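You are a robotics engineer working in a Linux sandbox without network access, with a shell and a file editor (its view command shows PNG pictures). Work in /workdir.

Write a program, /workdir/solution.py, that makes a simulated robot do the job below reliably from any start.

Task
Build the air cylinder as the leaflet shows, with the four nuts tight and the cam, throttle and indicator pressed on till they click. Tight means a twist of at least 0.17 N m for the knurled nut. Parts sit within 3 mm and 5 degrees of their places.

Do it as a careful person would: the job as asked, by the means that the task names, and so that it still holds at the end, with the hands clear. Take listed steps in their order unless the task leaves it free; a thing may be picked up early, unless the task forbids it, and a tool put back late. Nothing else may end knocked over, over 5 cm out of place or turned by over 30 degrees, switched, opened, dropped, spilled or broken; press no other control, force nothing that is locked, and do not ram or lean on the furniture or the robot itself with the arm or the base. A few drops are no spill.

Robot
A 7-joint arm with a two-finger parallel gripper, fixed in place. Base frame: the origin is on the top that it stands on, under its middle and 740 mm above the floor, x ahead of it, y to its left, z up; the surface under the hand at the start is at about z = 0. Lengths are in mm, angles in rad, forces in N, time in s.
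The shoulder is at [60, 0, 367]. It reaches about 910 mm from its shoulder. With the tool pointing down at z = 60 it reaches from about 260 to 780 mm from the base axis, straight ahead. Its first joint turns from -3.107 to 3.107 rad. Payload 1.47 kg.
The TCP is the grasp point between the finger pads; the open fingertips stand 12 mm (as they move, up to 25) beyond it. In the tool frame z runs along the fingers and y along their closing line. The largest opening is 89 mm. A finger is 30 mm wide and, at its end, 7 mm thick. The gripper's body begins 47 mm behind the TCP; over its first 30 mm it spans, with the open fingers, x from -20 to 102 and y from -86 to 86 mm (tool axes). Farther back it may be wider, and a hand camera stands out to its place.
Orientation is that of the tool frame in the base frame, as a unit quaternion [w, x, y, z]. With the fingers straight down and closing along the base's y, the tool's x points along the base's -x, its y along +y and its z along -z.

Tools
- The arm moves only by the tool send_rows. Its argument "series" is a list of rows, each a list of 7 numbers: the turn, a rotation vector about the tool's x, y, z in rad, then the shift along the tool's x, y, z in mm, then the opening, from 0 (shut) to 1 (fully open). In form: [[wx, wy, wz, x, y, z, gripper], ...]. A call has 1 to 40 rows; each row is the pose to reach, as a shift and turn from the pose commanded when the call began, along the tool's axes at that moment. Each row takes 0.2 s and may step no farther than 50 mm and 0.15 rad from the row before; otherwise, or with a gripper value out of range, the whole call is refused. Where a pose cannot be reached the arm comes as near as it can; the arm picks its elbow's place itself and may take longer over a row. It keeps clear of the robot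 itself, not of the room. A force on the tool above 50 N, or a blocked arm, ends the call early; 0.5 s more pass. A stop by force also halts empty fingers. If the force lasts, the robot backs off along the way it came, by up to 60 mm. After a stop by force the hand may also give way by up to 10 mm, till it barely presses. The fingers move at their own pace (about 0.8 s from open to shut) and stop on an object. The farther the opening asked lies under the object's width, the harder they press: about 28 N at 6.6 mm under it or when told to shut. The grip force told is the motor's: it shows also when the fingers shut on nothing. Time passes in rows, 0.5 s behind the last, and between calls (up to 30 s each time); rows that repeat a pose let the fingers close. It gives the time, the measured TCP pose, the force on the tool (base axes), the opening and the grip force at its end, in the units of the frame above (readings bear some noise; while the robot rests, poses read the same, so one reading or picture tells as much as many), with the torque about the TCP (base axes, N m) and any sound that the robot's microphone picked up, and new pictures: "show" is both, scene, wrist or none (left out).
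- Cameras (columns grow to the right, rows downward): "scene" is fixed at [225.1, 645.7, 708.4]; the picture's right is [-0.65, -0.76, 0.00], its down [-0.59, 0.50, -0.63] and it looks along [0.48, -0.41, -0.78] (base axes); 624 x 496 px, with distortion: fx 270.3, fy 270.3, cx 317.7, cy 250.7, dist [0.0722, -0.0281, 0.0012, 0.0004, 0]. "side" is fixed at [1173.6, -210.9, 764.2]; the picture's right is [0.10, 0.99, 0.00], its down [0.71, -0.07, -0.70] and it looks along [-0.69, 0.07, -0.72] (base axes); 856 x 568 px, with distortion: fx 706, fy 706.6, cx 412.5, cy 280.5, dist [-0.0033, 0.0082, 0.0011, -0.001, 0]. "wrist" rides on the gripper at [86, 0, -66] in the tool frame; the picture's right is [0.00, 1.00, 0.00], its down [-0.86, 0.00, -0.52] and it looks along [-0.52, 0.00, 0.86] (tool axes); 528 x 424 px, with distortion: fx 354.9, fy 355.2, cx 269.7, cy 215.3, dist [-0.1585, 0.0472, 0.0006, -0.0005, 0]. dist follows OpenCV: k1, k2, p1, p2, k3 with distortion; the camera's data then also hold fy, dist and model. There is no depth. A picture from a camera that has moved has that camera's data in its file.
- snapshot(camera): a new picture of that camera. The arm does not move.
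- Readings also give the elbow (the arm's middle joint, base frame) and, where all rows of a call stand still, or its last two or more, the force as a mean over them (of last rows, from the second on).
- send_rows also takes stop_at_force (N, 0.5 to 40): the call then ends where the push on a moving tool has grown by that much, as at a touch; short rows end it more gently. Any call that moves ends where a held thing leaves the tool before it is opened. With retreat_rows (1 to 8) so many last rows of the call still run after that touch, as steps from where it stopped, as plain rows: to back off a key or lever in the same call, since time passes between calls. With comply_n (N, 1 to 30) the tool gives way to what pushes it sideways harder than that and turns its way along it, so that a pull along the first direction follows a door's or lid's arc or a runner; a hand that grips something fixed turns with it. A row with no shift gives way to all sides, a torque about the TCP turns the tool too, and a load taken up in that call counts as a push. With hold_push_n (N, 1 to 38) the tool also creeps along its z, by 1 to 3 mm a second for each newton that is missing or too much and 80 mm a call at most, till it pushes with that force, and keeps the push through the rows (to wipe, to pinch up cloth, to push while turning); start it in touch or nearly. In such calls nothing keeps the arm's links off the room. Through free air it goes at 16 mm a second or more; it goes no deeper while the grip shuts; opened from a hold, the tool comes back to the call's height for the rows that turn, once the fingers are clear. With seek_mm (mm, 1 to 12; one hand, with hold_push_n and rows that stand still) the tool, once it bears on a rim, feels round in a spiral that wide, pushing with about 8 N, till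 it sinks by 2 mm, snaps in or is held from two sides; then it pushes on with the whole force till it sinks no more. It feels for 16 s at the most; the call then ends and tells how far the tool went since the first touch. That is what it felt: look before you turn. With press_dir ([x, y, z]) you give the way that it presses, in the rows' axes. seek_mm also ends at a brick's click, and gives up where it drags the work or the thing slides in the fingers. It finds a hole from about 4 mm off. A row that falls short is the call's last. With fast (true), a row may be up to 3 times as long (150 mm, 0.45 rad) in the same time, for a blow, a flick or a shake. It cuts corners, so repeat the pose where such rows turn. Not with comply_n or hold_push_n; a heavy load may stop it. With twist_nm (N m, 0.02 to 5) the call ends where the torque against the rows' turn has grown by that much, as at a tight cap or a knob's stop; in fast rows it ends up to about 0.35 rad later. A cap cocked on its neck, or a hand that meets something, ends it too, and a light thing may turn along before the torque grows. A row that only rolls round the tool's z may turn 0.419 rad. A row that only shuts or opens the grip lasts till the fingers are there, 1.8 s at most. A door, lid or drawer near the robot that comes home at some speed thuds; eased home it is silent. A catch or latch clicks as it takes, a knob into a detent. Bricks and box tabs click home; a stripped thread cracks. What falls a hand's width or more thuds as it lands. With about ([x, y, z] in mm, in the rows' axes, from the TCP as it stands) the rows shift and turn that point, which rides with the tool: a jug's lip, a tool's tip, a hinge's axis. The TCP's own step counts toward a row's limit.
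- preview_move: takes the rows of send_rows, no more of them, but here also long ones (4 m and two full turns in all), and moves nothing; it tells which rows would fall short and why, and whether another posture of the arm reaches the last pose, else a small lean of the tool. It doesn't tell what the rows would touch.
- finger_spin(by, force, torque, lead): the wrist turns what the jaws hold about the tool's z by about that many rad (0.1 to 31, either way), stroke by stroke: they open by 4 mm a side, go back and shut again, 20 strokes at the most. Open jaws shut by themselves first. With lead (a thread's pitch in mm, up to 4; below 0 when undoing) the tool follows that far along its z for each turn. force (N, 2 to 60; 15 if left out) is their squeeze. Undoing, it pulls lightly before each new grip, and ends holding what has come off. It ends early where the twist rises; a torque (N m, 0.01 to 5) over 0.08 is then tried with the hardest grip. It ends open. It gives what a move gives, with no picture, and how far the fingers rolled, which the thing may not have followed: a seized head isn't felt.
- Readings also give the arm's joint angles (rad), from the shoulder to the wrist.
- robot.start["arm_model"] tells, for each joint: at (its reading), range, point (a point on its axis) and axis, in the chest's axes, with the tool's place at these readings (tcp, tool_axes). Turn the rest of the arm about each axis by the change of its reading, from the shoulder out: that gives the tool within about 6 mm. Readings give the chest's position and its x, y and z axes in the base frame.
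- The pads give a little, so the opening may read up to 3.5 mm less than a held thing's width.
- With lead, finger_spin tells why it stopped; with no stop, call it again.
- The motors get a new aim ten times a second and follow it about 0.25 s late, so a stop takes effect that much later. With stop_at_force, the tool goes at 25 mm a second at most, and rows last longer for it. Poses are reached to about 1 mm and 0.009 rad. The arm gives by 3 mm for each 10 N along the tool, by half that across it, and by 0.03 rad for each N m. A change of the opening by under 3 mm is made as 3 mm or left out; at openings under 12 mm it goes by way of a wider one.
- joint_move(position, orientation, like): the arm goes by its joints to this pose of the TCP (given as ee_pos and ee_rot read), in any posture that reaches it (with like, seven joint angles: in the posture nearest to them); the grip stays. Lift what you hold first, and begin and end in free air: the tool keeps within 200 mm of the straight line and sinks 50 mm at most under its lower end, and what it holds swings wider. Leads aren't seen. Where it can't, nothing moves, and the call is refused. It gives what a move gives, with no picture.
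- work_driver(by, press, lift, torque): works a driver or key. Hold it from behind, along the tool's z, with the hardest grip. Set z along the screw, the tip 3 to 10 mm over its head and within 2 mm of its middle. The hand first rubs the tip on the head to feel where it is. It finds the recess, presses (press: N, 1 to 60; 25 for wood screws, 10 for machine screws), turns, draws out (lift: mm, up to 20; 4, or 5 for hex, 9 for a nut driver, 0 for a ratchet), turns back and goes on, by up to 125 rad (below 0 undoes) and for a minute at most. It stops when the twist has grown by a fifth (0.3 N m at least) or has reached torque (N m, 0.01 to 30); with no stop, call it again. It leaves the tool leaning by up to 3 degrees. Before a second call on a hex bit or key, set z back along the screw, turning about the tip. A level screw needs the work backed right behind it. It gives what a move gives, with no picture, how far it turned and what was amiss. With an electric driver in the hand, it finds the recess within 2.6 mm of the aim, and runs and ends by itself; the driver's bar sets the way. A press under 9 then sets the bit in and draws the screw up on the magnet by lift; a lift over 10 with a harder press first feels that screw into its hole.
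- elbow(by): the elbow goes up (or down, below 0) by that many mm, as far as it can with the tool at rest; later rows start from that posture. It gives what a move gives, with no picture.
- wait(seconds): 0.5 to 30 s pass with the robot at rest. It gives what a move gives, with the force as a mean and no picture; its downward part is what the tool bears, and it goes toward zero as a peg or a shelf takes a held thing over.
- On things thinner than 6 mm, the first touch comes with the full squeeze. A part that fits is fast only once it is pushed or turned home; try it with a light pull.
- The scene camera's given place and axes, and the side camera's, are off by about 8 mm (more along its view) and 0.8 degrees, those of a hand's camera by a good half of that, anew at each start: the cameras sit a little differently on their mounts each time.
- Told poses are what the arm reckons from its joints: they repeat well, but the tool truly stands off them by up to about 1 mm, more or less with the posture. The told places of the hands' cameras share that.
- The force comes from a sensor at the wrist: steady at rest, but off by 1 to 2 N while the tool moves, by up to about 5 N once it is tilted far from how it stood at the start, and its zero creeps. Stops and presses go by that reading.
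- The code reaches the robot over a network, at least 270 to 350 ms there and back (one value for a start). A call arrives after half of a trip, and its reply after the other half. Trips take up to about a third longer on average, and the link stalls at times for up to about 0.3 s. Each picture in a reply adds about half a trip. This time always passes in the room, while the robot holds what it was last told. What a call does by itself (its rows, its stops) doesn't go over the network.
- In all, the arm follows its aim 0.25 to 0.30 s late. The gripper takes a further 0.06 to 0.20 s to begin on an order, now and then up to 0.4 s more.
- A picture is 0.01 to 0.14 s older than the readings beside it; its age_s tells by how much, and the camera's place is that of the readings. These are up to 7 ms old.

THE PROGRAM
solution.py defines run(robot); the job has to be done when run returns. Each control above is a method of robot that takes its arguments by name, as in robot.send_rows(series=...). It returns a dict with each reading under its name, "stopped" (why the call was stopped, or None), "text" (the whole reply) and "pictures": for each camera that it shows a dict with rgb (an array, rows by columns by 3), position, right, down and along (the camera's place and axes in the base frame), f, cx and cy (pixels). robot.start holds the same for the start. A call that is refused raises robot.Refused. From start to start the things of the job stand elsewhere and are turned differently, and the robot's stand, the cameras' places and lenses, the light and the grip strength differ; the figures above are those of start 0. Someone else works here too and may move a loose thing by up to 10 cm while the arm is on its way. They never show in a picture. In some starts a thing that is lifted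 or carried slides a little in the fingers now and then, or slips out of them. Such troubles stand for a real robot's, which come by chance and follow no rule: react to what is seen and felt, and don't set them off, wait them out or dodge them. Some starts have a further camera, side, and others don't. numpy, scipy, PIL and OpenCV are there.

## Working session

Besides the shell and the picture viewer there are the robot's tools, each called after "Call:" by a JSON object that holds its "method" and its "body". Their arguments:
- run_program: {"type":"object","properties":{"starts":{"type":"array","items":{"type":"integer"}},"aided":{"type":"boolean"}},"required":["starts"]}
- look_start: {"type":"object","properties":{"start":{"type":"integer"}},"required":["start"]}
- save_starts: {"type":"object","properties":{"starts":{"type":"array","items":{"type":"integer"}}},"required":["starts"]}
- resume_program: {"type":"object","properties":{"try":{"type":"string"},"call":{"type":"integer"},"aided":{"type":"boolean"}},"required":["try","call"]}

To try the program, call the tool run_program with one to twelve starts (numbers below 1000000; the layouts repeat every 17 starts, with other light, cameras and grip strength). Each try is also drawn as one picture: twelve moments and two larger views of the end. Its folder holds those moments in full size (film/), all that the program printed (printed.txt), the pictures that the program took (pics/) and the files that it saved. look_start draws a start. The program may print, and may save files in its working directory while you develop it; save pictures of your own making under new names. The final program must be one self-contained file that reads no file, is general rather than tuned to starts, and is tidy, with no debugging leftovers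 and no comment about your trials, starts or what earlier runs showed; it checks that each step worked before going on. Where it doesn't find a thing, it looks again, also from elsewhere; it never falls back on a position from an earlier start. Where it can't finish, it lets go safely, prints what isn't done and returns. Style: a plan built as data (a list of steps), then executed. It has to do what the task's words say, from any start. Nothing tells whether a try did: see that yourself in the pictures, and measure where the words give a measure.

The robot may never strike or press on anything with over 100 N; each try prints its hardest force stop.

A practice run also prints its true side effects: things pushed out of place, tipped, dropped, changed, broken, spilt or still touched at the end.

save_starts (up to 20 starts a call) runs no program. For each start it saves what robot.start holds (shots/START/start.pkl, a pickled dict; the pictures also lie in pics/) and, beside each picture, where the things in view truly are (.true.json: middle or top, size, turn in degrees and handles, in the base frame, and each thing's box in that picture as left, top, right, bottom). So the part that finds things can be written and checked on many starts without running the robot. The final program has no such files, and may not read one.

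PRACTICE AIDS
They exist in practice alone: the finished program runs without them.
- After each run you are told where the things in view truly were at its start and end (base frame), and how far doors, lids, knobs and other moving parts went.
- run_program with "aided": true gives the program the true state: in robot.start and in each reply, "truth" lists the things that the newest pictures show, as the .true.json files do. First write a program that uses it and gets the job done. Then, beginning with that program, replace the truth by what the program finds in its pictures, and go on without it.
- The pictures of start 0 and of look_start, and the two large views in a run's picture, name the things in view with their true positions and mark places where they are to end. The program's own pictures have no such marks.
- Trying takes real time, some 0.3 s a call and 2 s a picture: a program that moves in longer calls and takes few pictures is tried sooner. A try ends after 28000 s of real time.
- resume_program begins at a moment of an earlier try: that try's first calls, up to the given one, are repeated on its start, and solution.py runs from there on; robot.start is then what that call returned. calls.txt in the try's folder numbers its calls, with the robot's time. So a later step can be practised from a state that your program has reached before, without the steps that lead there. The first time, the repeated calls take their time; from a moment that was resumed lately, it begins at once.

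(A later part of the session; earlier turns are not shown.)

View /workdir/v/b.png

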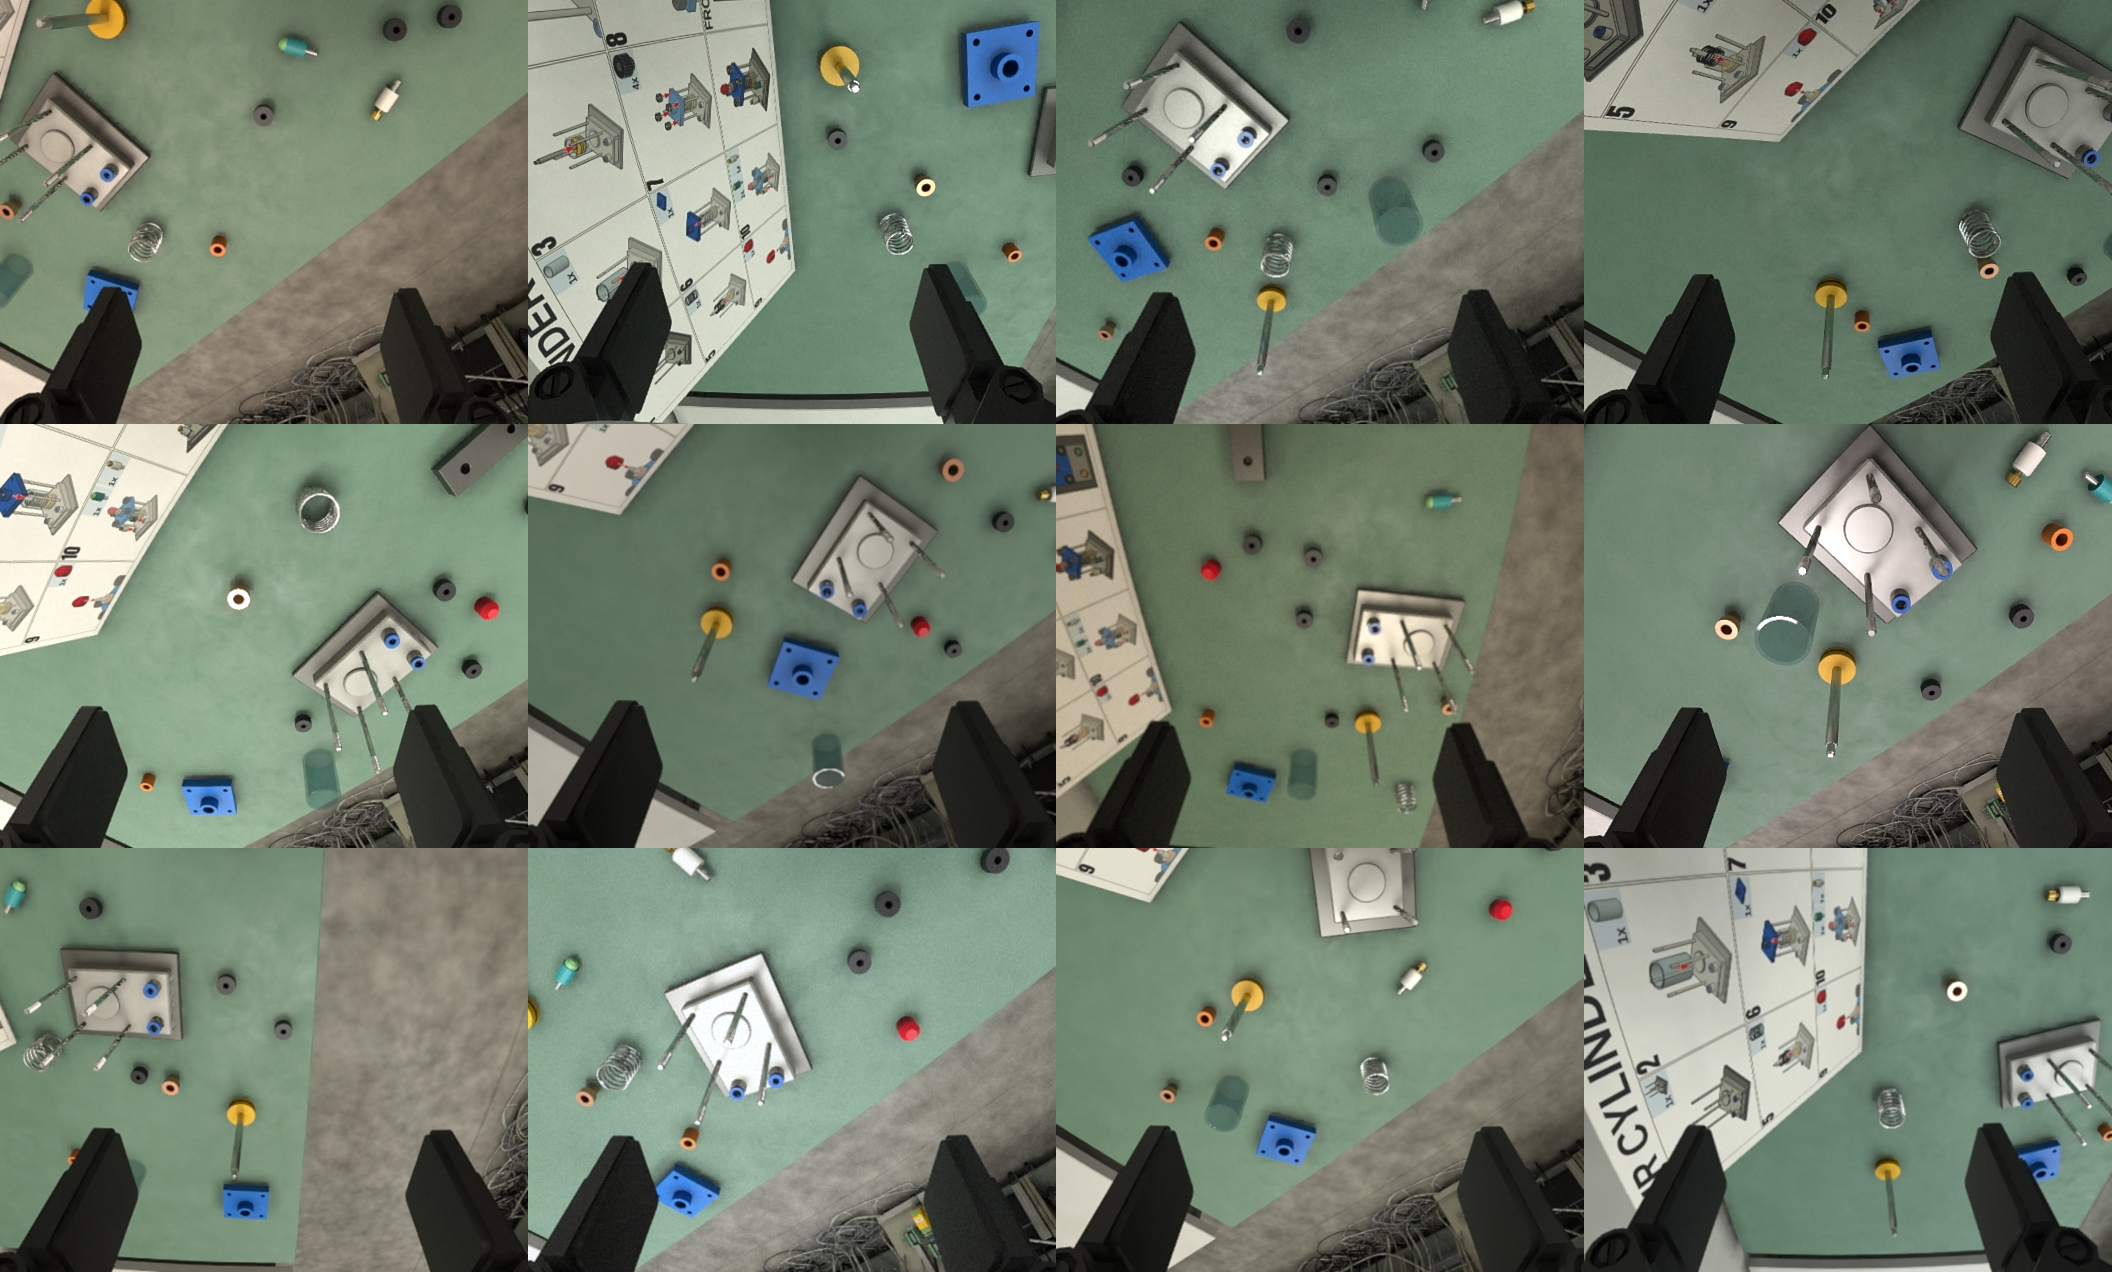

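View /workdir/v/c.png

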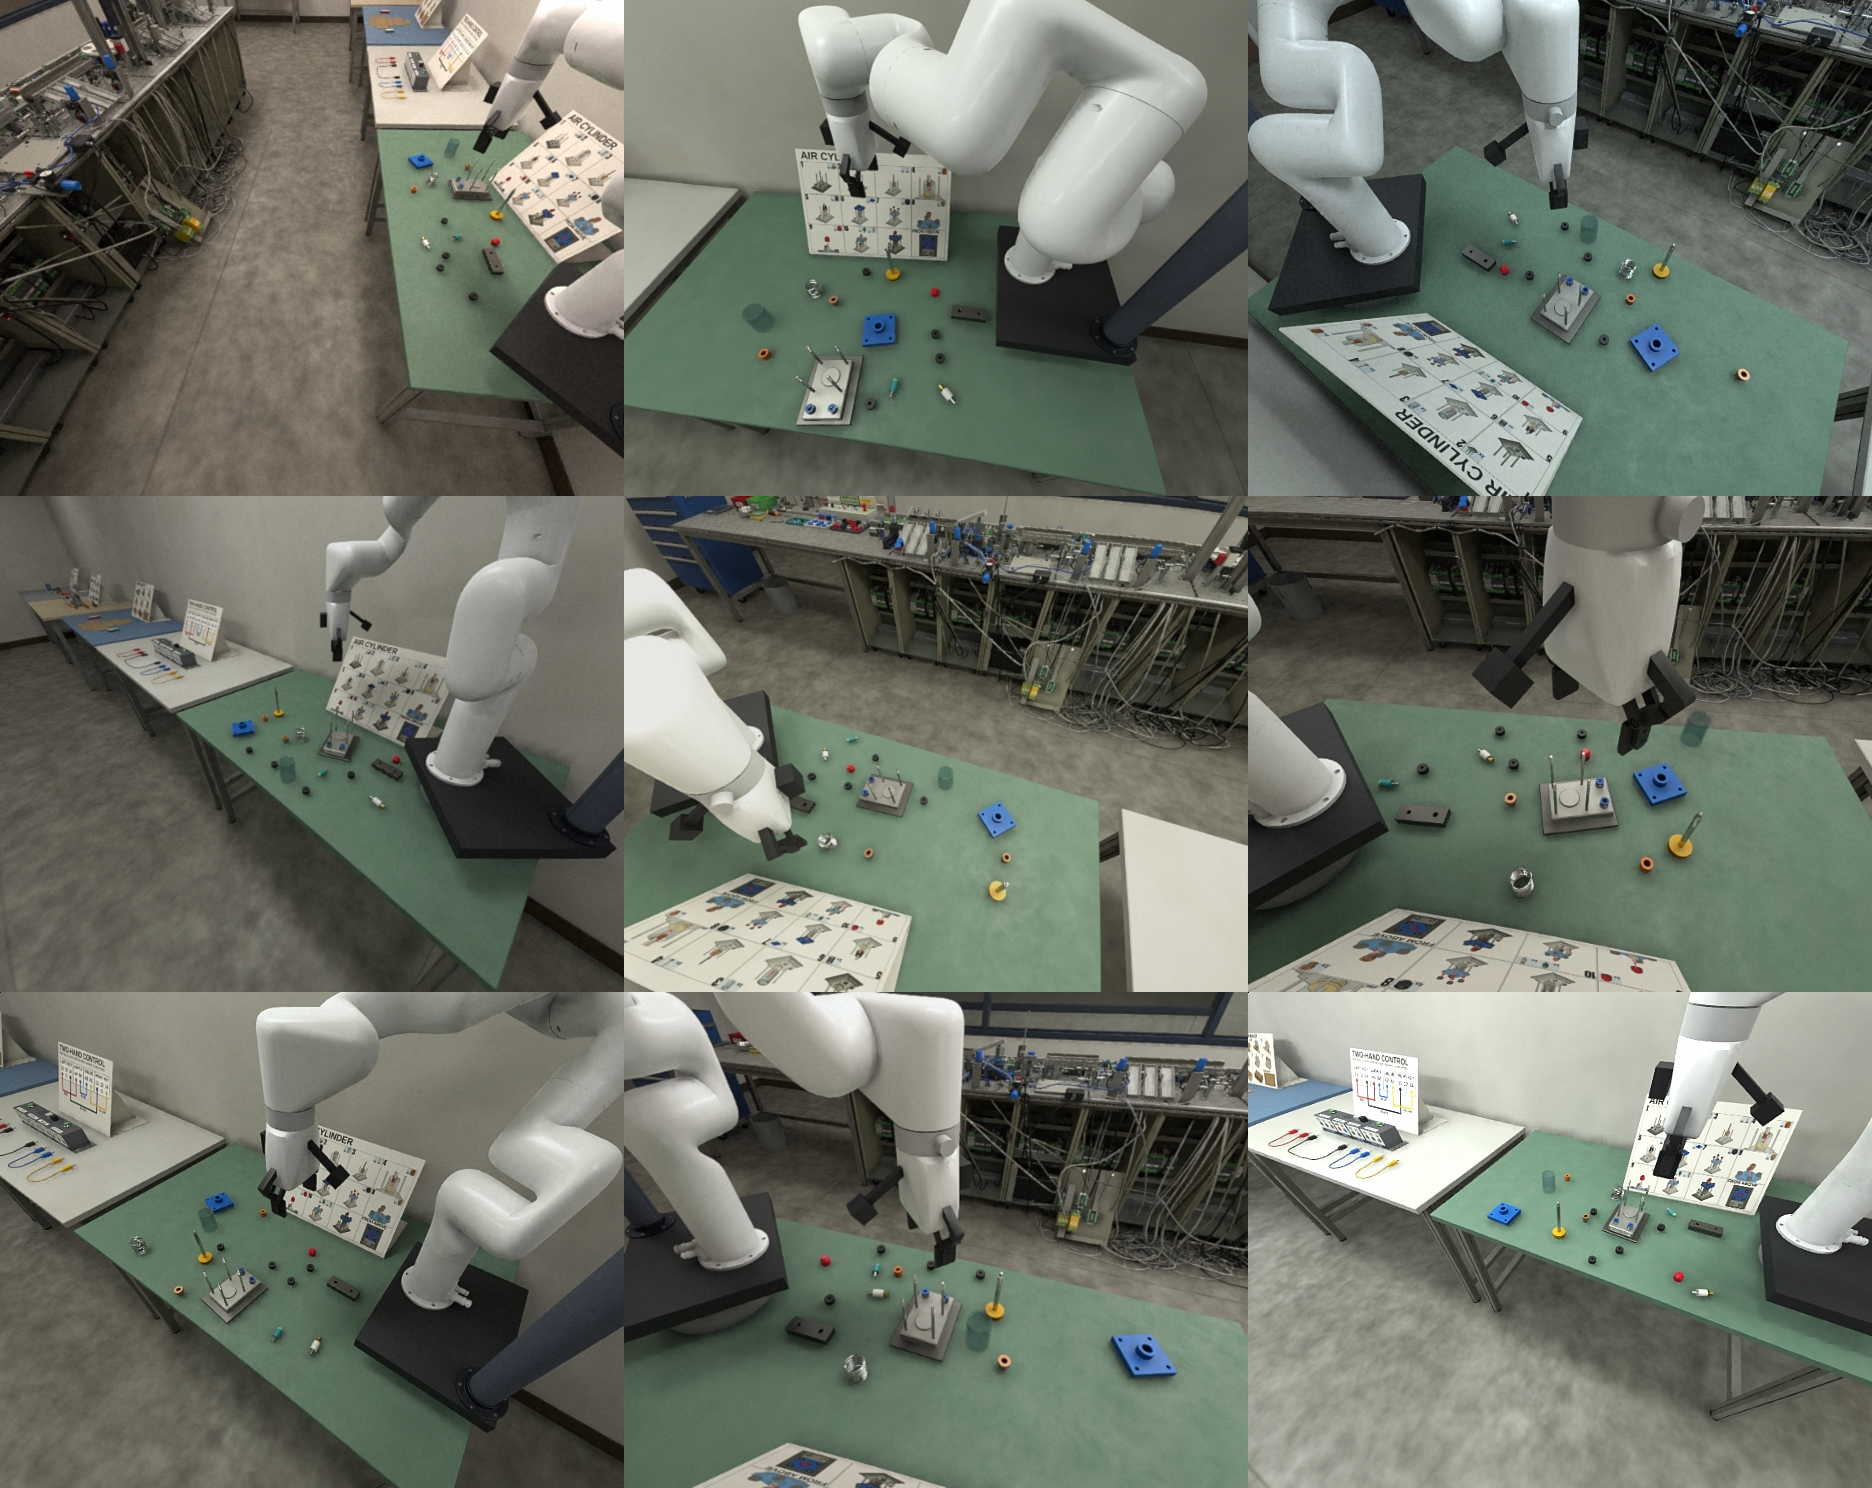

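```bash
mkdir -p /workdir/dev && cd /workdir/dev && cat > x_lib.py <<'E'
import math, pickle, time
import numpy as np, cv2
from scipy.spatial.transform import Rotation as Rot

Z = np.array([0., 0., 1.])
def unit(v):
    v = np.asarray(v, float); return v / np.linalg.norm(v)
def rotv(v): return Rot.from_rotvec(np.asarray(v, float)).as_matrix()
def logR(R): return Rot.from_matrix(R).as_rotvec()
def quat2R(q): return Rot.from_quat([q[1], q[2], q[3], q[0]]).as_matrix()
def R2quat(R):
    x, y, z, w = Rot.from_matrix(R).as_quat(); return [float(w), float(x), float(y), float(z)]
def hdir(a): return np.array([math.cos(a), math.sin(a), 0.])
def down(yaw, pitch=0.):
    """Tool down, camera side towards yaw; pitch>0 swings the fingers towards the camera side."""
    x = hdir(yaw); z = -Z
    x, z = x * math.cos(pitch) - z * math.sin(pitch), z * math.cos(pitch) + x * math.sin(pitch)
    return np.column_stack([x, np.cross(z, x), z])
def wrap(a): return (a + math.pi) % (2 * math.pi) - math.pi

class Kin:
    def __init__(s, start):
        m = start['arm_model']
        s.q0 = np.array(m['at']); s.lim = np.array(m['range'])
        C = np.array(start['chest axes']).T; c = np.array(start['chest position'])
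        s.pt = np.array(m['point']) + c; s.ax = np.array([unit(a) for a in m['axis']])
        s.p0 = np.array(m['tcp']) + c; s.R0 = Rot.from_matrix(np.array(m['tool_axes']).T).as_matrix()
    def fk(s, q):
        R = np.eye(3); t = np.zeros(3); P = []; A = []
        Rs = Rot.from_rotvec(s.ax * (q - s.q0)[:, None]).as_matrix()
        for i in range(7):
            P.append(R @ s.pt[i] + t); A.append(R @ s.ax[i])
            t = t + R @ (s.pt[i] - Rs[i] @ s.pt[i]); R = R @ Rs[i]
        return R @ s.p0 + t, R @ s.R0, np.array(P), np.array(A)
    def ik(s, p, R, q=None, n=60):
        if q is None:
            az = math.atan2(p[1], p[0] - 60); 
            q = np.array([az, 0.2, 0, 1.6, 0, 1.3, np.clip(wrap(az - math.atan2(R[1, 0], R[0, 0])), -2.9, 2.9)])
        q = q.copy(); W = np.array([1, 1, .25, 1, 1, 1, 1])
        for _ in range(n):
            pp, RR, P, A = s.fk(q)
            e = np.r_[p - pp, 300 * logR(R @ RR.T)]
            if np.abs(e).max() < .05: break
            J = np.vstack([np.cross(A, pp - P).T, 300 * A.T]) * W
            d = W * (J.T @ np.linalg.solve(J @ J.T + 100 * np.eye(6), e))
            q = np.clip(q + d * min(1, .4 / np.abs(d).max()), s.lim[:, 0] + .03, s.lim[:, 1] - .03)
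        return q, float(np.linalg.norm(e))

class Arm:
    def __init__(s, robot):
        s.r = robot; s.kin = Kin(robot.start); s.grip = 1.; s.take(robot.start); s.log = []; s.n = 0
    def take(s, o):
        s.o = o; s.p = np.array(o['ee_pos']); s.R = quat2R(o['ee_rot']); s.q = np.array(o['joint angles']); return o
    def rows(s, poses, grip=None, **kw):
        if grip is not None: s.grip = grip
        ser = [[*map(float, logR(s.R.T @ R)), *map(float, s.R.T @ (p - s.p)), s.grip] for p, R in poses]
        return s.take(s.r.send_rows(series=ser, **kw))
    def move(s, p, R=None, grip=None, step=40, turn=.13, hold=0, **kw):
        p = np.asarray(p, float); R = s.R if R is None else R
        w = logR(s.R.T @ R)
        n = max(1, math.ceil(max(np.linalg.norm(p - s.p) / step, np.linalg.norm(w) / turn)))
        return s.rows([(s.p + (p - s.p) * k / n, s.R @ rotv(w * k / n)) for k in range(1, n + 1)] + [(p, R)] * hold, grip, **kw)
    def jmove(s, p, R):
        q, e = s.kin.ik(np.asarray(p, float), R)
        return s.take(s.r.joint_move(position=[float(x) for x in p], orientation=R2quat(R), like=[float(x) for x in q]))
    def snap(s, tag, cam='wrist'):
        o = s.r.snapshot(camera=cam)
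        pic = o['pictures'][cam]
        s.log.append(dict(tag=tag, cam=cam, pic=pic, p=s.p.copy(), R=s.R.copy(), q=s.q.copy(), gap=s.o['finger_gap'], truth=o.get('truth')))
        return o
    def save(s): pickle.dump(s.log, open('log.pkl', 'wb'))
CAM_P = np.array([86., 0, -66]); CAM_A = unit([-.5175, 0, .8557])
def view_pose(target, yaw, pitch, dist):
    R = down(yaw, pitch)
    return np.asarray(target, float) - R @ (CAM_P + CAM_A * dist), R
E
cat > e1.py <<'E'
def run(robot):
    a = Arm(robot)
    tr = robot.start['truth']
    print(type(tr), tr if not isinstance(tr, list) else tr[:2])
    T = {t['name']: t for t in (tr['things'] if isinstance(tr, dict) else tr)}
    t0 = time.time()
    a.move([a.p[0], a.p[1], 380])
    print(a.o['text'])
    L = T['leaflet']; c = np.array(L['centre']); y = math.radians(L['yaw']); n = hdir(y - math.pi / 2); u = hdir(y)
    def lp(x, h): return np.array([c[0], c[1], 0]) + u * x + n * (96 - 135 * h) + Z * 265 * h
    first = True
    for h in (.72, .45, .2):
        for x in (-140, 0, 140) if h != .45 else (140, 0, -140):
            p, R = view_pose(lp(x, h), y - math.pi / 2, -.15 if h > .3 else -.05, 190)
            if first:
                a.jmove(p + Z * 60, R); first = False
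            a.move(p, R)
            print(x, h, p.round(), a.p, a.q, a.o['stopped'], a.o['t'], time.time() - t0)
            o = a.snap(f'leaf{x}_{h}')
    print({k: v for k, v in o.items() if k not in ('pictures', 'truth')})
    a.move([a.p[0], a.p[1], 300])
    a.save()
E
cat x_lib.py e1.py > ../solution.py
```

```text
(no output)
```

Call:
{"method": "run_program", "body": {"starts": [9], "aided": true}}

```text
start 9: the program ran to its end; ended at 28 s after 21 calls; force stops 0; side effects: none; picture: runs/003_start9/film.png
truly, at the start (base frame, mm): cylinder base middle [536.0, -134.0, 63.0], turned 111.0 degrees; cylinder barrel middle [799.0, -368.0, 35.0], turned -81.0 degrees; piston middle [507.0, -382.0, 64.0], turned -151.0 degrees; stop sleeve middle [685.0, -214.0, 10.0], turned -27.0 degrees; return spring middle [571.0, -272.0, 22.0], turned -28.0 degrees; front cap middle [790.0, -241.0, 18.0], turned -42.0 degrees; guide bush middle [613.0, -328.0, 12.0], turned -43.0 degrees; knurled nut middle [407.0, 5.0, 9.0], turned 154.0 degrees; knurled nut middle [460.0, -17.0, 9.0], turned -77.0 degrees; knurled nut middle [365.0, 97.0, 9.0], turned -133.0 degrees; knurled nut middle [343.0, 166.0, 9.0], turned -113.0 degrees; trip cam middle [531.0, 41.0, 12.0], turned -118.0 degrees; air throttle middle [370.0, -168.0, 9.0], turned -133.0 degrees; pressure indicator middle [467.0, -313.0, 8.0], turned 134.0 degrees; fitting holder middle [293.0, -60.0, 9.0], turned 135.0 degrees; leaflet middle [223.0, -363.0, 133.0], turned 129.0 degrees
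truly, at the end (base frame, mm): cylinder base middle [536.0, -134.0, 63.0], turned 111.0 degrees; cylinder barrel middle [799.0, -368.0, 35.0], turned -81.0 degrees; piston middle [507.0, -382.0, 64.0], turned -151.0 degrees; stop sleeve middle [685.0, -214.0, 10.0], turned -27.0 degrees; return spring middle [571.0, -272.0, 22.0], turned -28.0 degrees; front cap middle [790.0, -241.0, 18.0], turned -42.0 degrees; guide bush middle [613.0, -328.0, 12.0], turned -43.0 degrees; knurled nut middle [407.0, 5.0, 9.0], turned 154.0 degrees; knurled nut middle [460.0, -17.0, 9.0], turned -77.0 degrees; knurled nut middle [365.0, 97.0, 9.0], turned -133.0 degrees; knurled nut middle [343.0, 166.0, 9.0], turned -113.0 degrees; trip cam middle [531.0, 41.0, 12.0], turned -118.0 degrees; air throttle middle [370.0, -168.0, 9.0], turned -133.0 degrees; pressure indicator middle [467.0, -313.0, 8.0], turned 134.0 degrees; leaflet middle [223.0, -363.0, 133.0], turned 129.0 degrees; fitting holder middle [293.0, -60.0, 9.0], turned 135.0 degrees
<class 'list'> [{'name': 'cylinder base', 'centre': [536.0, -134.0, 63.0], 'size': [110.0, 140.0, 126.0], 'yaw': 111.0, 'tilt': 0, 'foot_top_z': [0.0, 126.0]}, {'name': 'cylinder barrel', 'centre': [799.0, -368.0, 35.0], 'size': [47.0, 47.0, 70.0], 'yaw': -81.0, 'tilt': 0, 'foot_top_z': [0.0, 70.0]}]
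t: 1.4
ee_pos: [456.2, -77.4, 380.8]
ee_rot: [0.002, -0.001, 1.0, 0.0]
force: [0.3, -0.2, 0.4]
moment: [0.05, 0.04, 0.0]
finger_gap: 88.9
grasp_force: 0.1
joint angles: [-1.737, -0.901, 1.087, 2.087, 0.768, 1.578, 2.283]
elbow: [141.0, 204.1, 568.0]
joints allow a turn about the tool's z of: [1.047, -5.934]
chest position: [0.0, -0.0, 367.2]
chest axes: [[1.0, 0.0, 0.0], [0.0, 1.0, 0.0], [0.0, 0.0, 1.0]]
-140 0.72 [ 331. -456.  284.] [ 331.6 -455.8  285.8] [-1.004  0.229  0.026  1.885 -0.178  1.021 -1.564] None 8.1 3.2774059772491455
0 0.72 [ 243. -347.  284.] [ 241.6 -347.7  283.1] [-1.011 -0.218 -0.007  2.416 -0.187  0.934 -1.595] None 10.4 4.610056400299072
140 0.72 [ 155. -238.  284.] [ 154.6 -237.3  284.6] [-0.899 -0.792 -0.161  2.813 -0.295  1.112 -1.564] None 12.9 6.1304426193237305
140 0.45 [ 183. -215.  213.] [ 183.7 -215.4  213.2] [-0.846 -0.648 -0.11   2.955 -0.291  0.85  -1.41 ] None 15.0 7.76582670211792
0 0.45 [ 271. -324.  213.] [ 271.4 -324.7  212.8] [-0.792 -0.091 -0.138  2.506 -0.243  0.738 -1.429] None 17.2 9.185483932495117
-140 0.45 [ 359. -433.  213.] [ 359.9 -431.2  213.8] [-0.787  0.316 -0.133  1.988 -0.152  0.836 -1.499] None 19.4 10.55359148979187
-140 0.2 [ 378. -418.  149.] [ 377.8 -418.4  149. ] [-0.874  0.438 -0.033  2.014 -0.058  0.693 -1.541] None 21.2 12.057485818862915
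0 0.2 [ 290. -309.  149.] [ 289.8 -308.   147.6] [-0.864  0.07  -0.052  2.564 -0.093  0.506 -1.515] None 23.6 13.373039960861206
140 0.2 [ 202. -200.  149.] [ 202.  -199.9  148.4] [-0.876 -0.398 -0.073  3.033 -0.159  0.503 -1.487] None 25.9 14.825162887573242
{'stopped': None, 'text': 'taken', 'taken': ''}
```

```bash
cd /workdir; ls runs/003_start9 runs/003_start9/pics; cat runs/003_start9/calls.txt | head -30; ls; cat > dev/mont.py <<'E'
import sys,pickle,numpy as np,cv2
from PIL import Image
def mont(ims,out,cols=3,scale=1.,labels=None):
    ims=[cv2.resize(i,None,fx=scale,fy=scale,interpolation=cv2.INTER_CUBIC if scale>1 else cv2.INTER_AREA) if scale!=1 else i.copy() for i in ims]
    h=max(i.shape[0] for i in ims); w=max(i.shape[1] for i in ims)
    rows=-(-len(ims)//cols); W=np.zeros((rows*h,cols*w,3),np.uint8)
    for k,i in enumerate(ims):
        i=np.ascontiguousarray(i)
        if labels: cv2.putText(i,str(labels[k]),(4,16),0,.55,(255,255,0),1,cv2.LINE_AA)
        W[(k//cols)*h:(k//cols)*h+i.shape[0],(k%cols)*w:(k%cols)*w+i.shape[1]]=i
    Image.fromarray(W).save(out)
E
python3 - <<'E'
import sys; sys.path.insert(0,'dev')
from mont import *
import glob
f=glob.glob('runs/003_start9/**/log.pkl',recursive=True); print(f)
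L=pickle.load(open(f[0],'rb'))
o=[0,1,2,5,4,3,6,7,8]
mont([L[i]['pic']['rgb'][::-1,::-1] for i in o],'v/a.png',3,1.25)
E
```

```text
runs/003_start9:
calls.txt
film
film.png
log.pkl
pics
printed.txt
solution.py

runs/003_start9/pics:
000_scene.json
000_scene.png
000_side.json
000_side.png
000_wrist.json
000_wrist.png
005_wrist.json
005_wrist.png
007_wrist.json
007_wrist.png
010_wrist.json
010_wrist.png
012_wrist.json
012_wrist.png
014_wrist.json
014_wrist.png
017_wrist.json
017_wrist.png
019_wrist.json
019_wrist.png
021_wrist.json
021_wrist.png
024_wrist.json
024_wrist.png
1 1.4 s send_rows
2 6.8 s joint_move
3 8.1 s send_rows
4 8.4 s snapshot
5 10.4 s send_rows
6 10.8 s snapshot
7 12.9 s send_rows
8 13.4 s snapshot
9 15.0 s send_rows
10 15.4 s snapshot
11 17.2 s send_rows
12 17.6 s snapshot
13 19.4 s send_rows
14 19.7 s snapshot
15 21.2 s send_rows
16 21.5 s snapshot
17 23.6 s send_rows
18 23.9 s snapshot
19 25.9 s send_rows
20 26.3 s snapshot
21 28.1 s send_rows
dev
pics
runs
shots
solution.py
start0
tab.py
v
['runs/003_start9/log.pkl']
```

View /workdir/v/a.png

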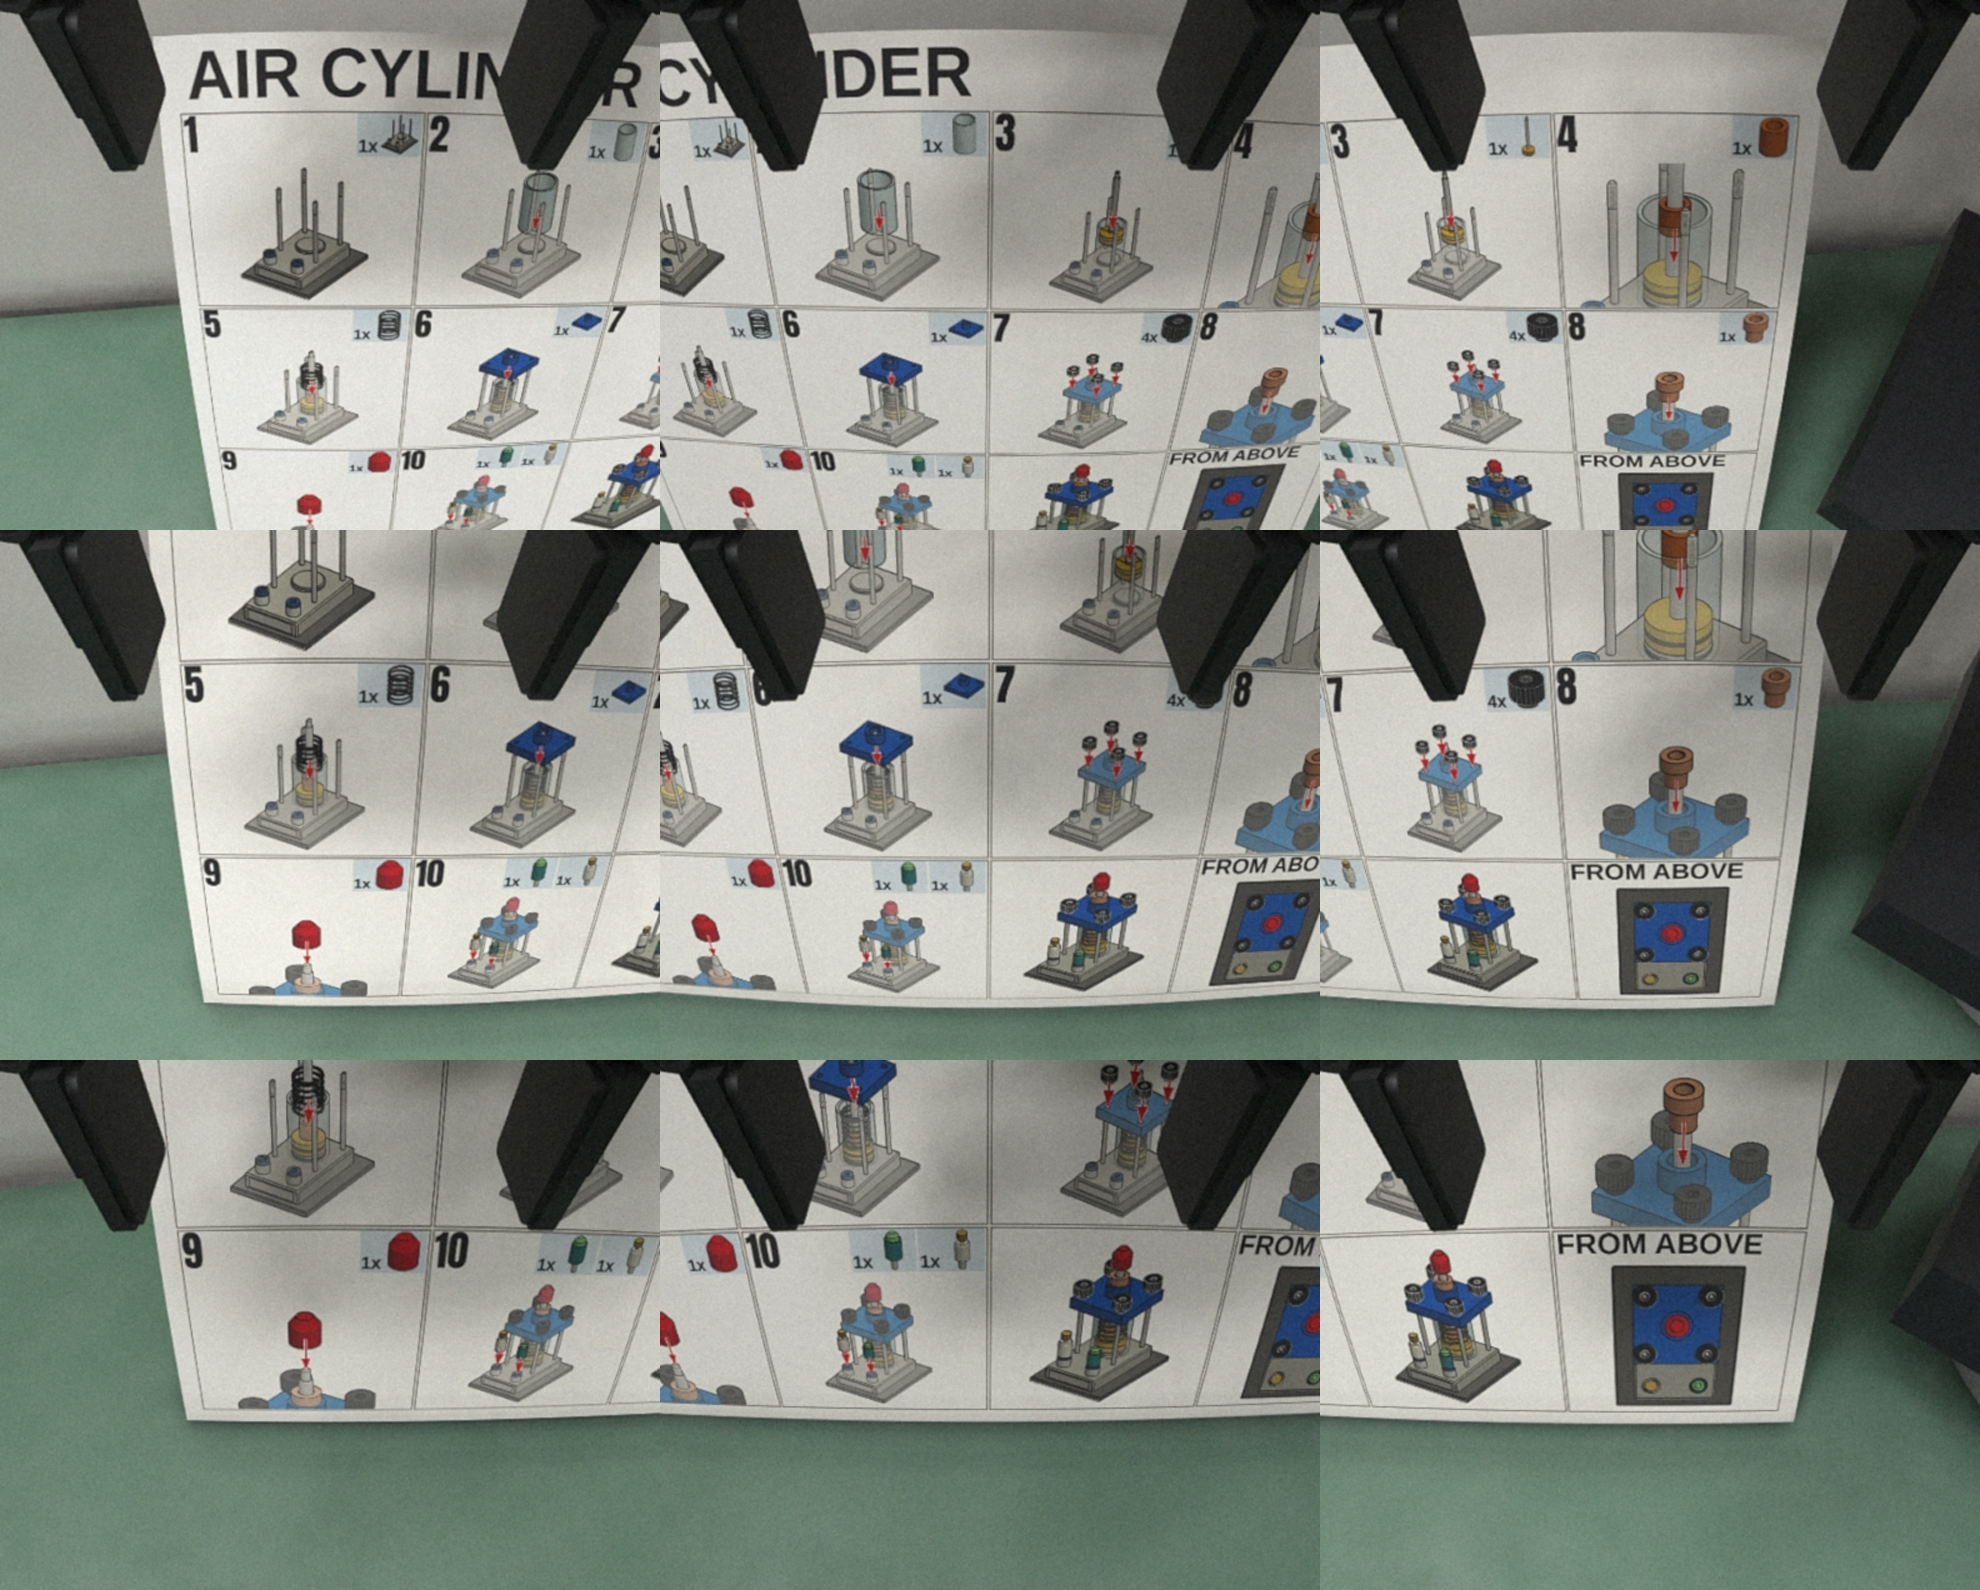

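```bash
cd /workdir/dev && cat > e2.py <<'E'
def boxpts(x0,x1,y0,y1,z0,z1,s=12):
    g=np.meshgrid(*[np.linspace(a,b,max(2,int((b-a)/s)+1)) for a,b in ((x0,x1),(y0,y1),(z0,z1))])
    return np.stack([k.ravel() for k in g],1)
HAND=np.vstack([boxpts(-16,16,44,60,-25,13),boxpts(-16,16,-60,-44,-25,13),boxpts(-20,20,-86,86,-77,-25),boxpts(-65,45,-65,65,-260,-65),boxpts(45,105,-20,20,-120,-47)])
def clear(p,R,things):
    P=p+HAND@R.T; m=P[:,2].min()
    for t in things:
        c=np.array(t['centre']); y=math.radians(t['yaw']); u=hdir(y); v=hdir(y+math.pi/2); d=P-c
        if t['name']=='leaflet':
            e=np.abs(d@u)-210; f=((-d@v-96)*265+P[:,2]*135)/297
            m=min(m,np.maximum(np.maximum(e,f),P[:,2]-265).min()); continue
        s=np.array(t['size'])/2
        if t['tilt']: s=np.array([s[2],s[2],s[0]])
        q=np.abs(np.stack([d@u,d@v,d[:,2]],1))-s
        m=min(m,np.linalg.norm(np.maximum(q,0),axis=1).min())
    m=min(m,np.maximum(np.hypot(P[:,0],P[:,1])-215,P[:,2]-110).min())
    return m
def run(robot):
    a = Arm(robot)
    tr = robot.start['truth']
    a.move([a.p[0], a.p[1], 380])
    sc=robot.start['pictures']['side']
    c=sc['position']+sc['along']*470
    z=unit(sc['down']); 
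    a.jmove([400,0,380],down(0))
    for x in (sc['right'],-sc['along'],sc['along']):
        x=unit(x-z*(x@z)); R=np.column_stack([x,np.cross(z,x),z]); p=c+z*70
        print(p,a.kin.ik(p,R))
        try: a.jmove(p,R)
        except robot.Refused as e: print(e); continue
        for g in (1,.5,.22,0):
            a.move(p,R,grip=g,hold=5); a.snap(f'grip{g}','side'); a.snap(f'grip{g}')
    a.jmove([400,0,330],down(0)); a.move(a.p,grip=1,hold=4)
    seen=set()
    for t in tr:
        n=t['name']
        if n=='leaflet' or n in seen: continue
        seen.add(n); c=np.array(t['centre'],float); az=math.atan2(c[1],c[0]-60)
        big=n in('cylinder base','piston')
        views=[(.54,135),(0,135),(-.6,135),(-.8,135)]
        if big: views=[(.54,220),(0,200),(-.5,200),(-.85,210),(0,200),(-.5,200),(0,200)]
        if n in('front cap','cylinder barrel','fitting holder'): views=[(.54,150),(0,150),(-.6,150),(-.85,150)]
        for k,(pitch,d) in enumerate(views):
            best=None
            for psi in np.arange(-2.6,2.61,.2):
                p,R=view_pose(c,az+psi,pitch,d); q,e=a.kin.ik(p,R)
                if e>.5 or q[3]>3 : continue
                cl=min(clear(p+Z*h,R,tr) for h in (0,30,60,100))
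                want=0 if not big else (0,-2,-1,1,2,2,0)[k]
                if t['tilt']: s=min(cl,15)-5*abs(math.cos(az+psi-math.radians(t['yaw'])))
                else: s=min(cl,15)-abs(psi-want)
                if cl>8 and (best is None or s>best[0]): best=(s,p,R,cl)
            if best is None: print('none',n,pitch); continue
            _,p,R,cl=best
            try: a.jmove([p[0],p[1],310],R)
            except robot.Refused as e: print(e); continue
            a.move(p,R,hold=1); a.snap(f'{n}_{k}')
            print(n,k,cl.round(),a.o['stopped'],(a.p-p).round(1))
            a.move([p[0],p[1],310])
    a.save()
E
cat x_lib.py e2.py > ../solution.py
```

```text
(no output)
```

Call:
{"method": "run_program", "body": {"starts": [3], "aided": true}}

```text
start 3: the program ran to its end; ended at 377 s after 205 calls; force stops 0; side effects: none; picture: runs/004_start3/film.png
truly, at the start (base frame, mm): cylinder base middle [321.0, -223.0, 63.0], turned 158.0 degrees; cylinder barrel middle [486.0, -72.0, 35.0], turned 53.0 degrees; piston middle [553.0, -436.0, 64.0], turned -69.0 degrees; stop sleeve middle [602.0, -398.0, 10.0], turned 4.0 degrees; return spring middle [456.0, -273.0, 22.0], turned 143.0 degrees; front cap middle [674.0, -328.0, 18.0], turned 17.0 degrees; guide bush middle [508.0, -251.0, 12.0], turned -154.0 degrees; knurled nut middle [626.0, -198.0, 9.0], turned 26.0 degrees; knurled nut middle [298.0, -72.0, 9.0], turned -40.0 degrees; knurled nut middle [532.0, -123.0, 9.0], turned -6.0 degrees; knurled nut middle [431.0, -12.0, 9.0], turned 65.0 degrees; trip cam middle [148.0, -138.0, 12.0], turned -153.0 degrees; air throttle middle [241.0, 29.0, 9.0], turned 129.0 degrees; pressure indicator middle [381.0,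 -87.0, 8.0], turned 43.0 degrees; leaflet middle [144.0, -395.0, 133.0], turned 134.0 degrees; fitting holder middle [187.0, -95.0, 9.0], turned 135.0 degrees
truly, at the end (base frame, mm): cylinder base middle [321.0, -223.0, 63.0], turned 158.0 degrees; cylinder barrel middle [486.0, -72.0, 35.0], turned 53.0 degrees; piston middle [553.0, -436.0, 64.0], turned -69.0 degrees; stop sleeve middle [602.0, -398.0, 10.0], turned 4.0 degrees; return spring middle [456.0, -273.0, 22.0], turned 143.0 degrees; front cap middle [674.0, -328.0, 18.0], turned 17.0 degrees; guide bush middle [508.0, -251.0, 12.0], turned -154.0 degrees; knurled nut middle [626.0, -198.0, 9.0], turned 26.0 degrees; knurled nut middle [298.0, -72.0, 9.0], turned -40.0 degrees; knurled nut middle [532.0, -123.0, 9.0], turned -6.0 degrees; knurled nut middle [431.0, -12.0, 9.0], turned 65.0 degrees; trip cam middle [148.0, -138.0, 12.0], turned -153.0 degrees; air throttle middle [241.0, 29.0, 9.0], turned 129.0 degrees; pressure indicator middle [381.0, -87.0, 8.0], turned 43.0 degrees; fitting holder middle [187.0, -95.0, 9.0], turned 135.0 degrees; leaflet middle [144.0, -395.0, 133.0], turned 134.0 degrees
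[450.55699933 131.03312476 431.49690103] (array([ 0.11996599, -0.26175885, -0.22715572,  2.21343185,  0.8526151 ,
        1.39419256, -3.02433   ]), 141.8815949172568)
[450.55699933 131.03312476 431.49690103] (array([-0.10418023, -0.252312  , -0.03013984,  2.20756667,  0.89192428,
        1.43543241, -1.95563346]), 0.0002478138425756322)
[450.55699933 131.03312476 431.49690103] (array([-0.10425557, -0.25289412, -0.03017477,  2.20816723,  0.89187039,
        1.43548903,  1.18588953]), 0.0002484013815887707)
cylinder base 0 37.0 None [-0.5 -0.5 -0.6]
cylinder base 1 29.0 None [-0.1 -0.1  0.4]
cylinder base 2 10.0 None [-0.7 -1.   0.1]
cylinder base 3 14.0 None [ 0.1 -0.6 -0.2]
cylinder base 4 29.0 None [-0.4 -0.7  0.3]
cylinder base 5 10.0 None [-0.3  0.7 -0.2]
cylinder base 6 29.0 None [-0.1  0.4  0.4]
cylinder barrel 0 19.0 None [ 0.5  0.6 -0.4]
cylinder barrel 1 19.0 None [-1.7 -0.5  0. ]
cylinder barrel 2 20.0 None [ 0.2 -0.6 -0.7]
cylinder barrel 3 23.0 None [-2.2  0.1 -0.9]
piston 0 53.0 None [ 0.1  0.5 -0.9]
piston 1 37.0 None [-0.6  1.  -0. ]
it found no way there; nothing moved
piston 3 39.0 None [-0.6 -0.2  0.1]
piston 4 33.0 None [ 0.3  0.5 -0.8]
piston 5 46.0 None [-0.6  0.7  0.2]
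piston 6 34.0 None [-0.5  0.2 -0.9]
stop sleeve 0 13.0 None [-0.4 -0.7  0.3]
none stop sleeve 0
stop sleeve 2 12.0 None [-0.2 -0.6  1.4]
none stop sleeve -0.8
return spring 0 20.0 None [-0.7  0.7 -0.8]
return spring 1 18.0 None [ 0.   0.7 -0.4]
return spring 2 27.0 None [-0.2  0.1 -0.3]
return spring 3 20.0 None [-1.9  0.8 -0.5]
front cap 0 26.0 None [ 0.5 -0.4 -0.1]
front cap 1 32.0 None [-0.2  0.5 -0.9]
it found no way there; nothing moved
front cap 3 18.0 None [1.1 0.3 0.2]
guide bush 0 24.0 None [-0.6  0.5 -0.6]
guide bush 1 17.0 None [-0.8  0.1  0.6]
guide bush 2 16.0 None [-0.7  0.7 -0.7]
guide bush 3 15.0 None [-0.8 -0.5 -0.5]
knurled nut 0 17.0 None [0.8 0.  1.1]
knurled nut 1 40.0 None [-0.1  0.5  0.3]
knurled nut 2 38.0 None [-2.8 -0.9 -1. ]
knurled nut 3 12.0 None [-1.  -0.3 -0.5]
none trip cam 0.54
none trip cam 0
none trip cam -0.6
none trip cam -0.8
none air throttle 0.54
none air throttle 0
air throttle 2 15.0 None [0.2 0.1 0.6]
air throttle 3 12.0 None [ 0.9 -1.5 -0.4]
pressure indicator 0 8.0 None [ 0.3  0.1 -0.6]
pressure indicator 1 9.0 None [ 0.1  0.8 -0.3]
pressure indicator 2 16.0 None [-0.6  0.7 -0.3]
pressure indicator 3 11.0 None [-0.1  1.6  0.2]
none fitting holder 0.54
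none fitting holder 0
none fitting holder -0.6
none fitting holder -0.85
```

```bash
cd /workdir; python3 - <<'E'
import sys; sys.path.insert(0,'dev')
from mont import *
L=pickle.load(open('runs/004_start3/log.pkl','rb'))
print([(i,l['tag'],l['cam'],l['gap']) for i,l in enumerate(L)])
S=[l for l in L if l['cam']=='side']
mont([l['pic']['rgb'][60:500,230:630] for l in S],'v/a.png',4,1.25,[l['tag'] for l in S])
S=[l for l in L if l['tag'].startswith('cylinder base')]+[l for l in L if l['tag'].startswith('grip') and l['cam']=='wrist'][:2]
mont([l['pic']['rgb'] for l in S],'v/b.png',3,1.25,[l['tag'] for l in S])
E
```

```text
[(0, 'grip1', 'side', 88.8), (1, 'grip1', 'wrist', 88.8), (2, 'grip0.5', 'side', 44.0), (3, 'grip0.5', 'wrist', 44.0), (4, 'grip0.22', 'side', 19.2), (5, 'grip0.22', 'wrist', 19.2), (6, 'grip0', 'side', 0.0), (7, 'grip0', 'wrist', 0.0), (8, 'grip1', 'side', 88.8), (9, 'grip1', 'wrist', 88.8), (10, 'grip0.5', 'side', 44.8), (11, 'grip0.5', 'wrist', 44.8), (12, 'grip0.22', 'side', 20.0), (13, 'grip0.22', 'wrist', 20.0), (14, 'grip0', 'side', 0.0), (15, 'grip0', 'wrist', 0.0), (16, 'grip1', 'side', 88.8), (17, 'grip1', 'wrist', 88.8), (18, 'grip0.5', 'side', 44.0), (19, 'grip0.5', 'wrist', 44.0), (20, 'grip0.22', 'side', 19.2), (21, 'grip0.22', 'wrist', 19.2), (22, 'grip0', 'side', 0.0), (23, 'grip0', 'wrist', 0.0), (24, 'cylinder base_0', 'wrist', 88.8), (25, 'cylinder base_1', 'wrist', 88.8), (26, 'cylinder base_2', 'wrist', 88.8), (27, 'cylinder base_3', 'wrist', 88.8), (28, 'cylinder base_4', 'wrist', 88.8), (29, 'cylinder base_5', 'wrist', 88.8), (30, 'cylinder base_6', 'wrist', 88.8), (31, 'cylinder barrel_0', 'wrist', 88.8), (32, 'cylinder barrel_1', 'wrist', 88.8), (33, 'cylinder barrel_2', 'wrist', 88.8), (34, 'cylinder barrel_3', 'wrist', 88.8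), (35, 'piston_0', 'wrist', 88.8), (36, 'piston_1', 'wrist', 88.8), (37, 'piston_3', 'wrist', 88.8), (38, 'piston_4', 'wrist', 88.8), (39, 'piston_5', 'wrist', 88.8), (40, 'piston_6', 'wrist', 88.8), (41, 'stop sleeve_0', 'wrist', 88.8), (42, 'stop sleeve_2', 'wrist', 88.8), (43, 'return spring_0', 'wrist', 88.8), (44, 'return spring_1', 'wrist', 88.8), (45, 'return spring_2', 'wrist', 88.8), (46, 'return spring_3', 'wrist', 88.8), (47, 'front cap_0', 'wrist', 88.8), (48, 'front cap_1', 'wrist', 88.8), (49, 'front cap_3', 'wrist', 88.8), (50, 'guide bush_0', 'wrist', 88.8), (51, 'guide bush_1', 'wrist', 88.8), (52, 'guide bush_2', 'wrist', 88.8), (53, 'guide bush_3', 'wrist', 88.8), (54, 'knurled nut_0', 'wrist', 88.8), (55, 'knurled nut_1', 'wrist', 88.8), (56, 'knurled nut_2', 'wrist', 88.8), (57, 'knurled nut_3', 'wrist', 88.8), (58, 'air throttle_2', 'wrist', 88.8), (59, 'air throttle_3', 'wrist', 88.8), (60, 'pressure indicator_0', 'wrist', 88.8), (61, 'pressure indicator_1', 'wrist', 88.8), (62, 'pressure indicator_2', 'wrist', 88.8), (63, 'pressure indicator_3', 'wrist', 88.8)]
```

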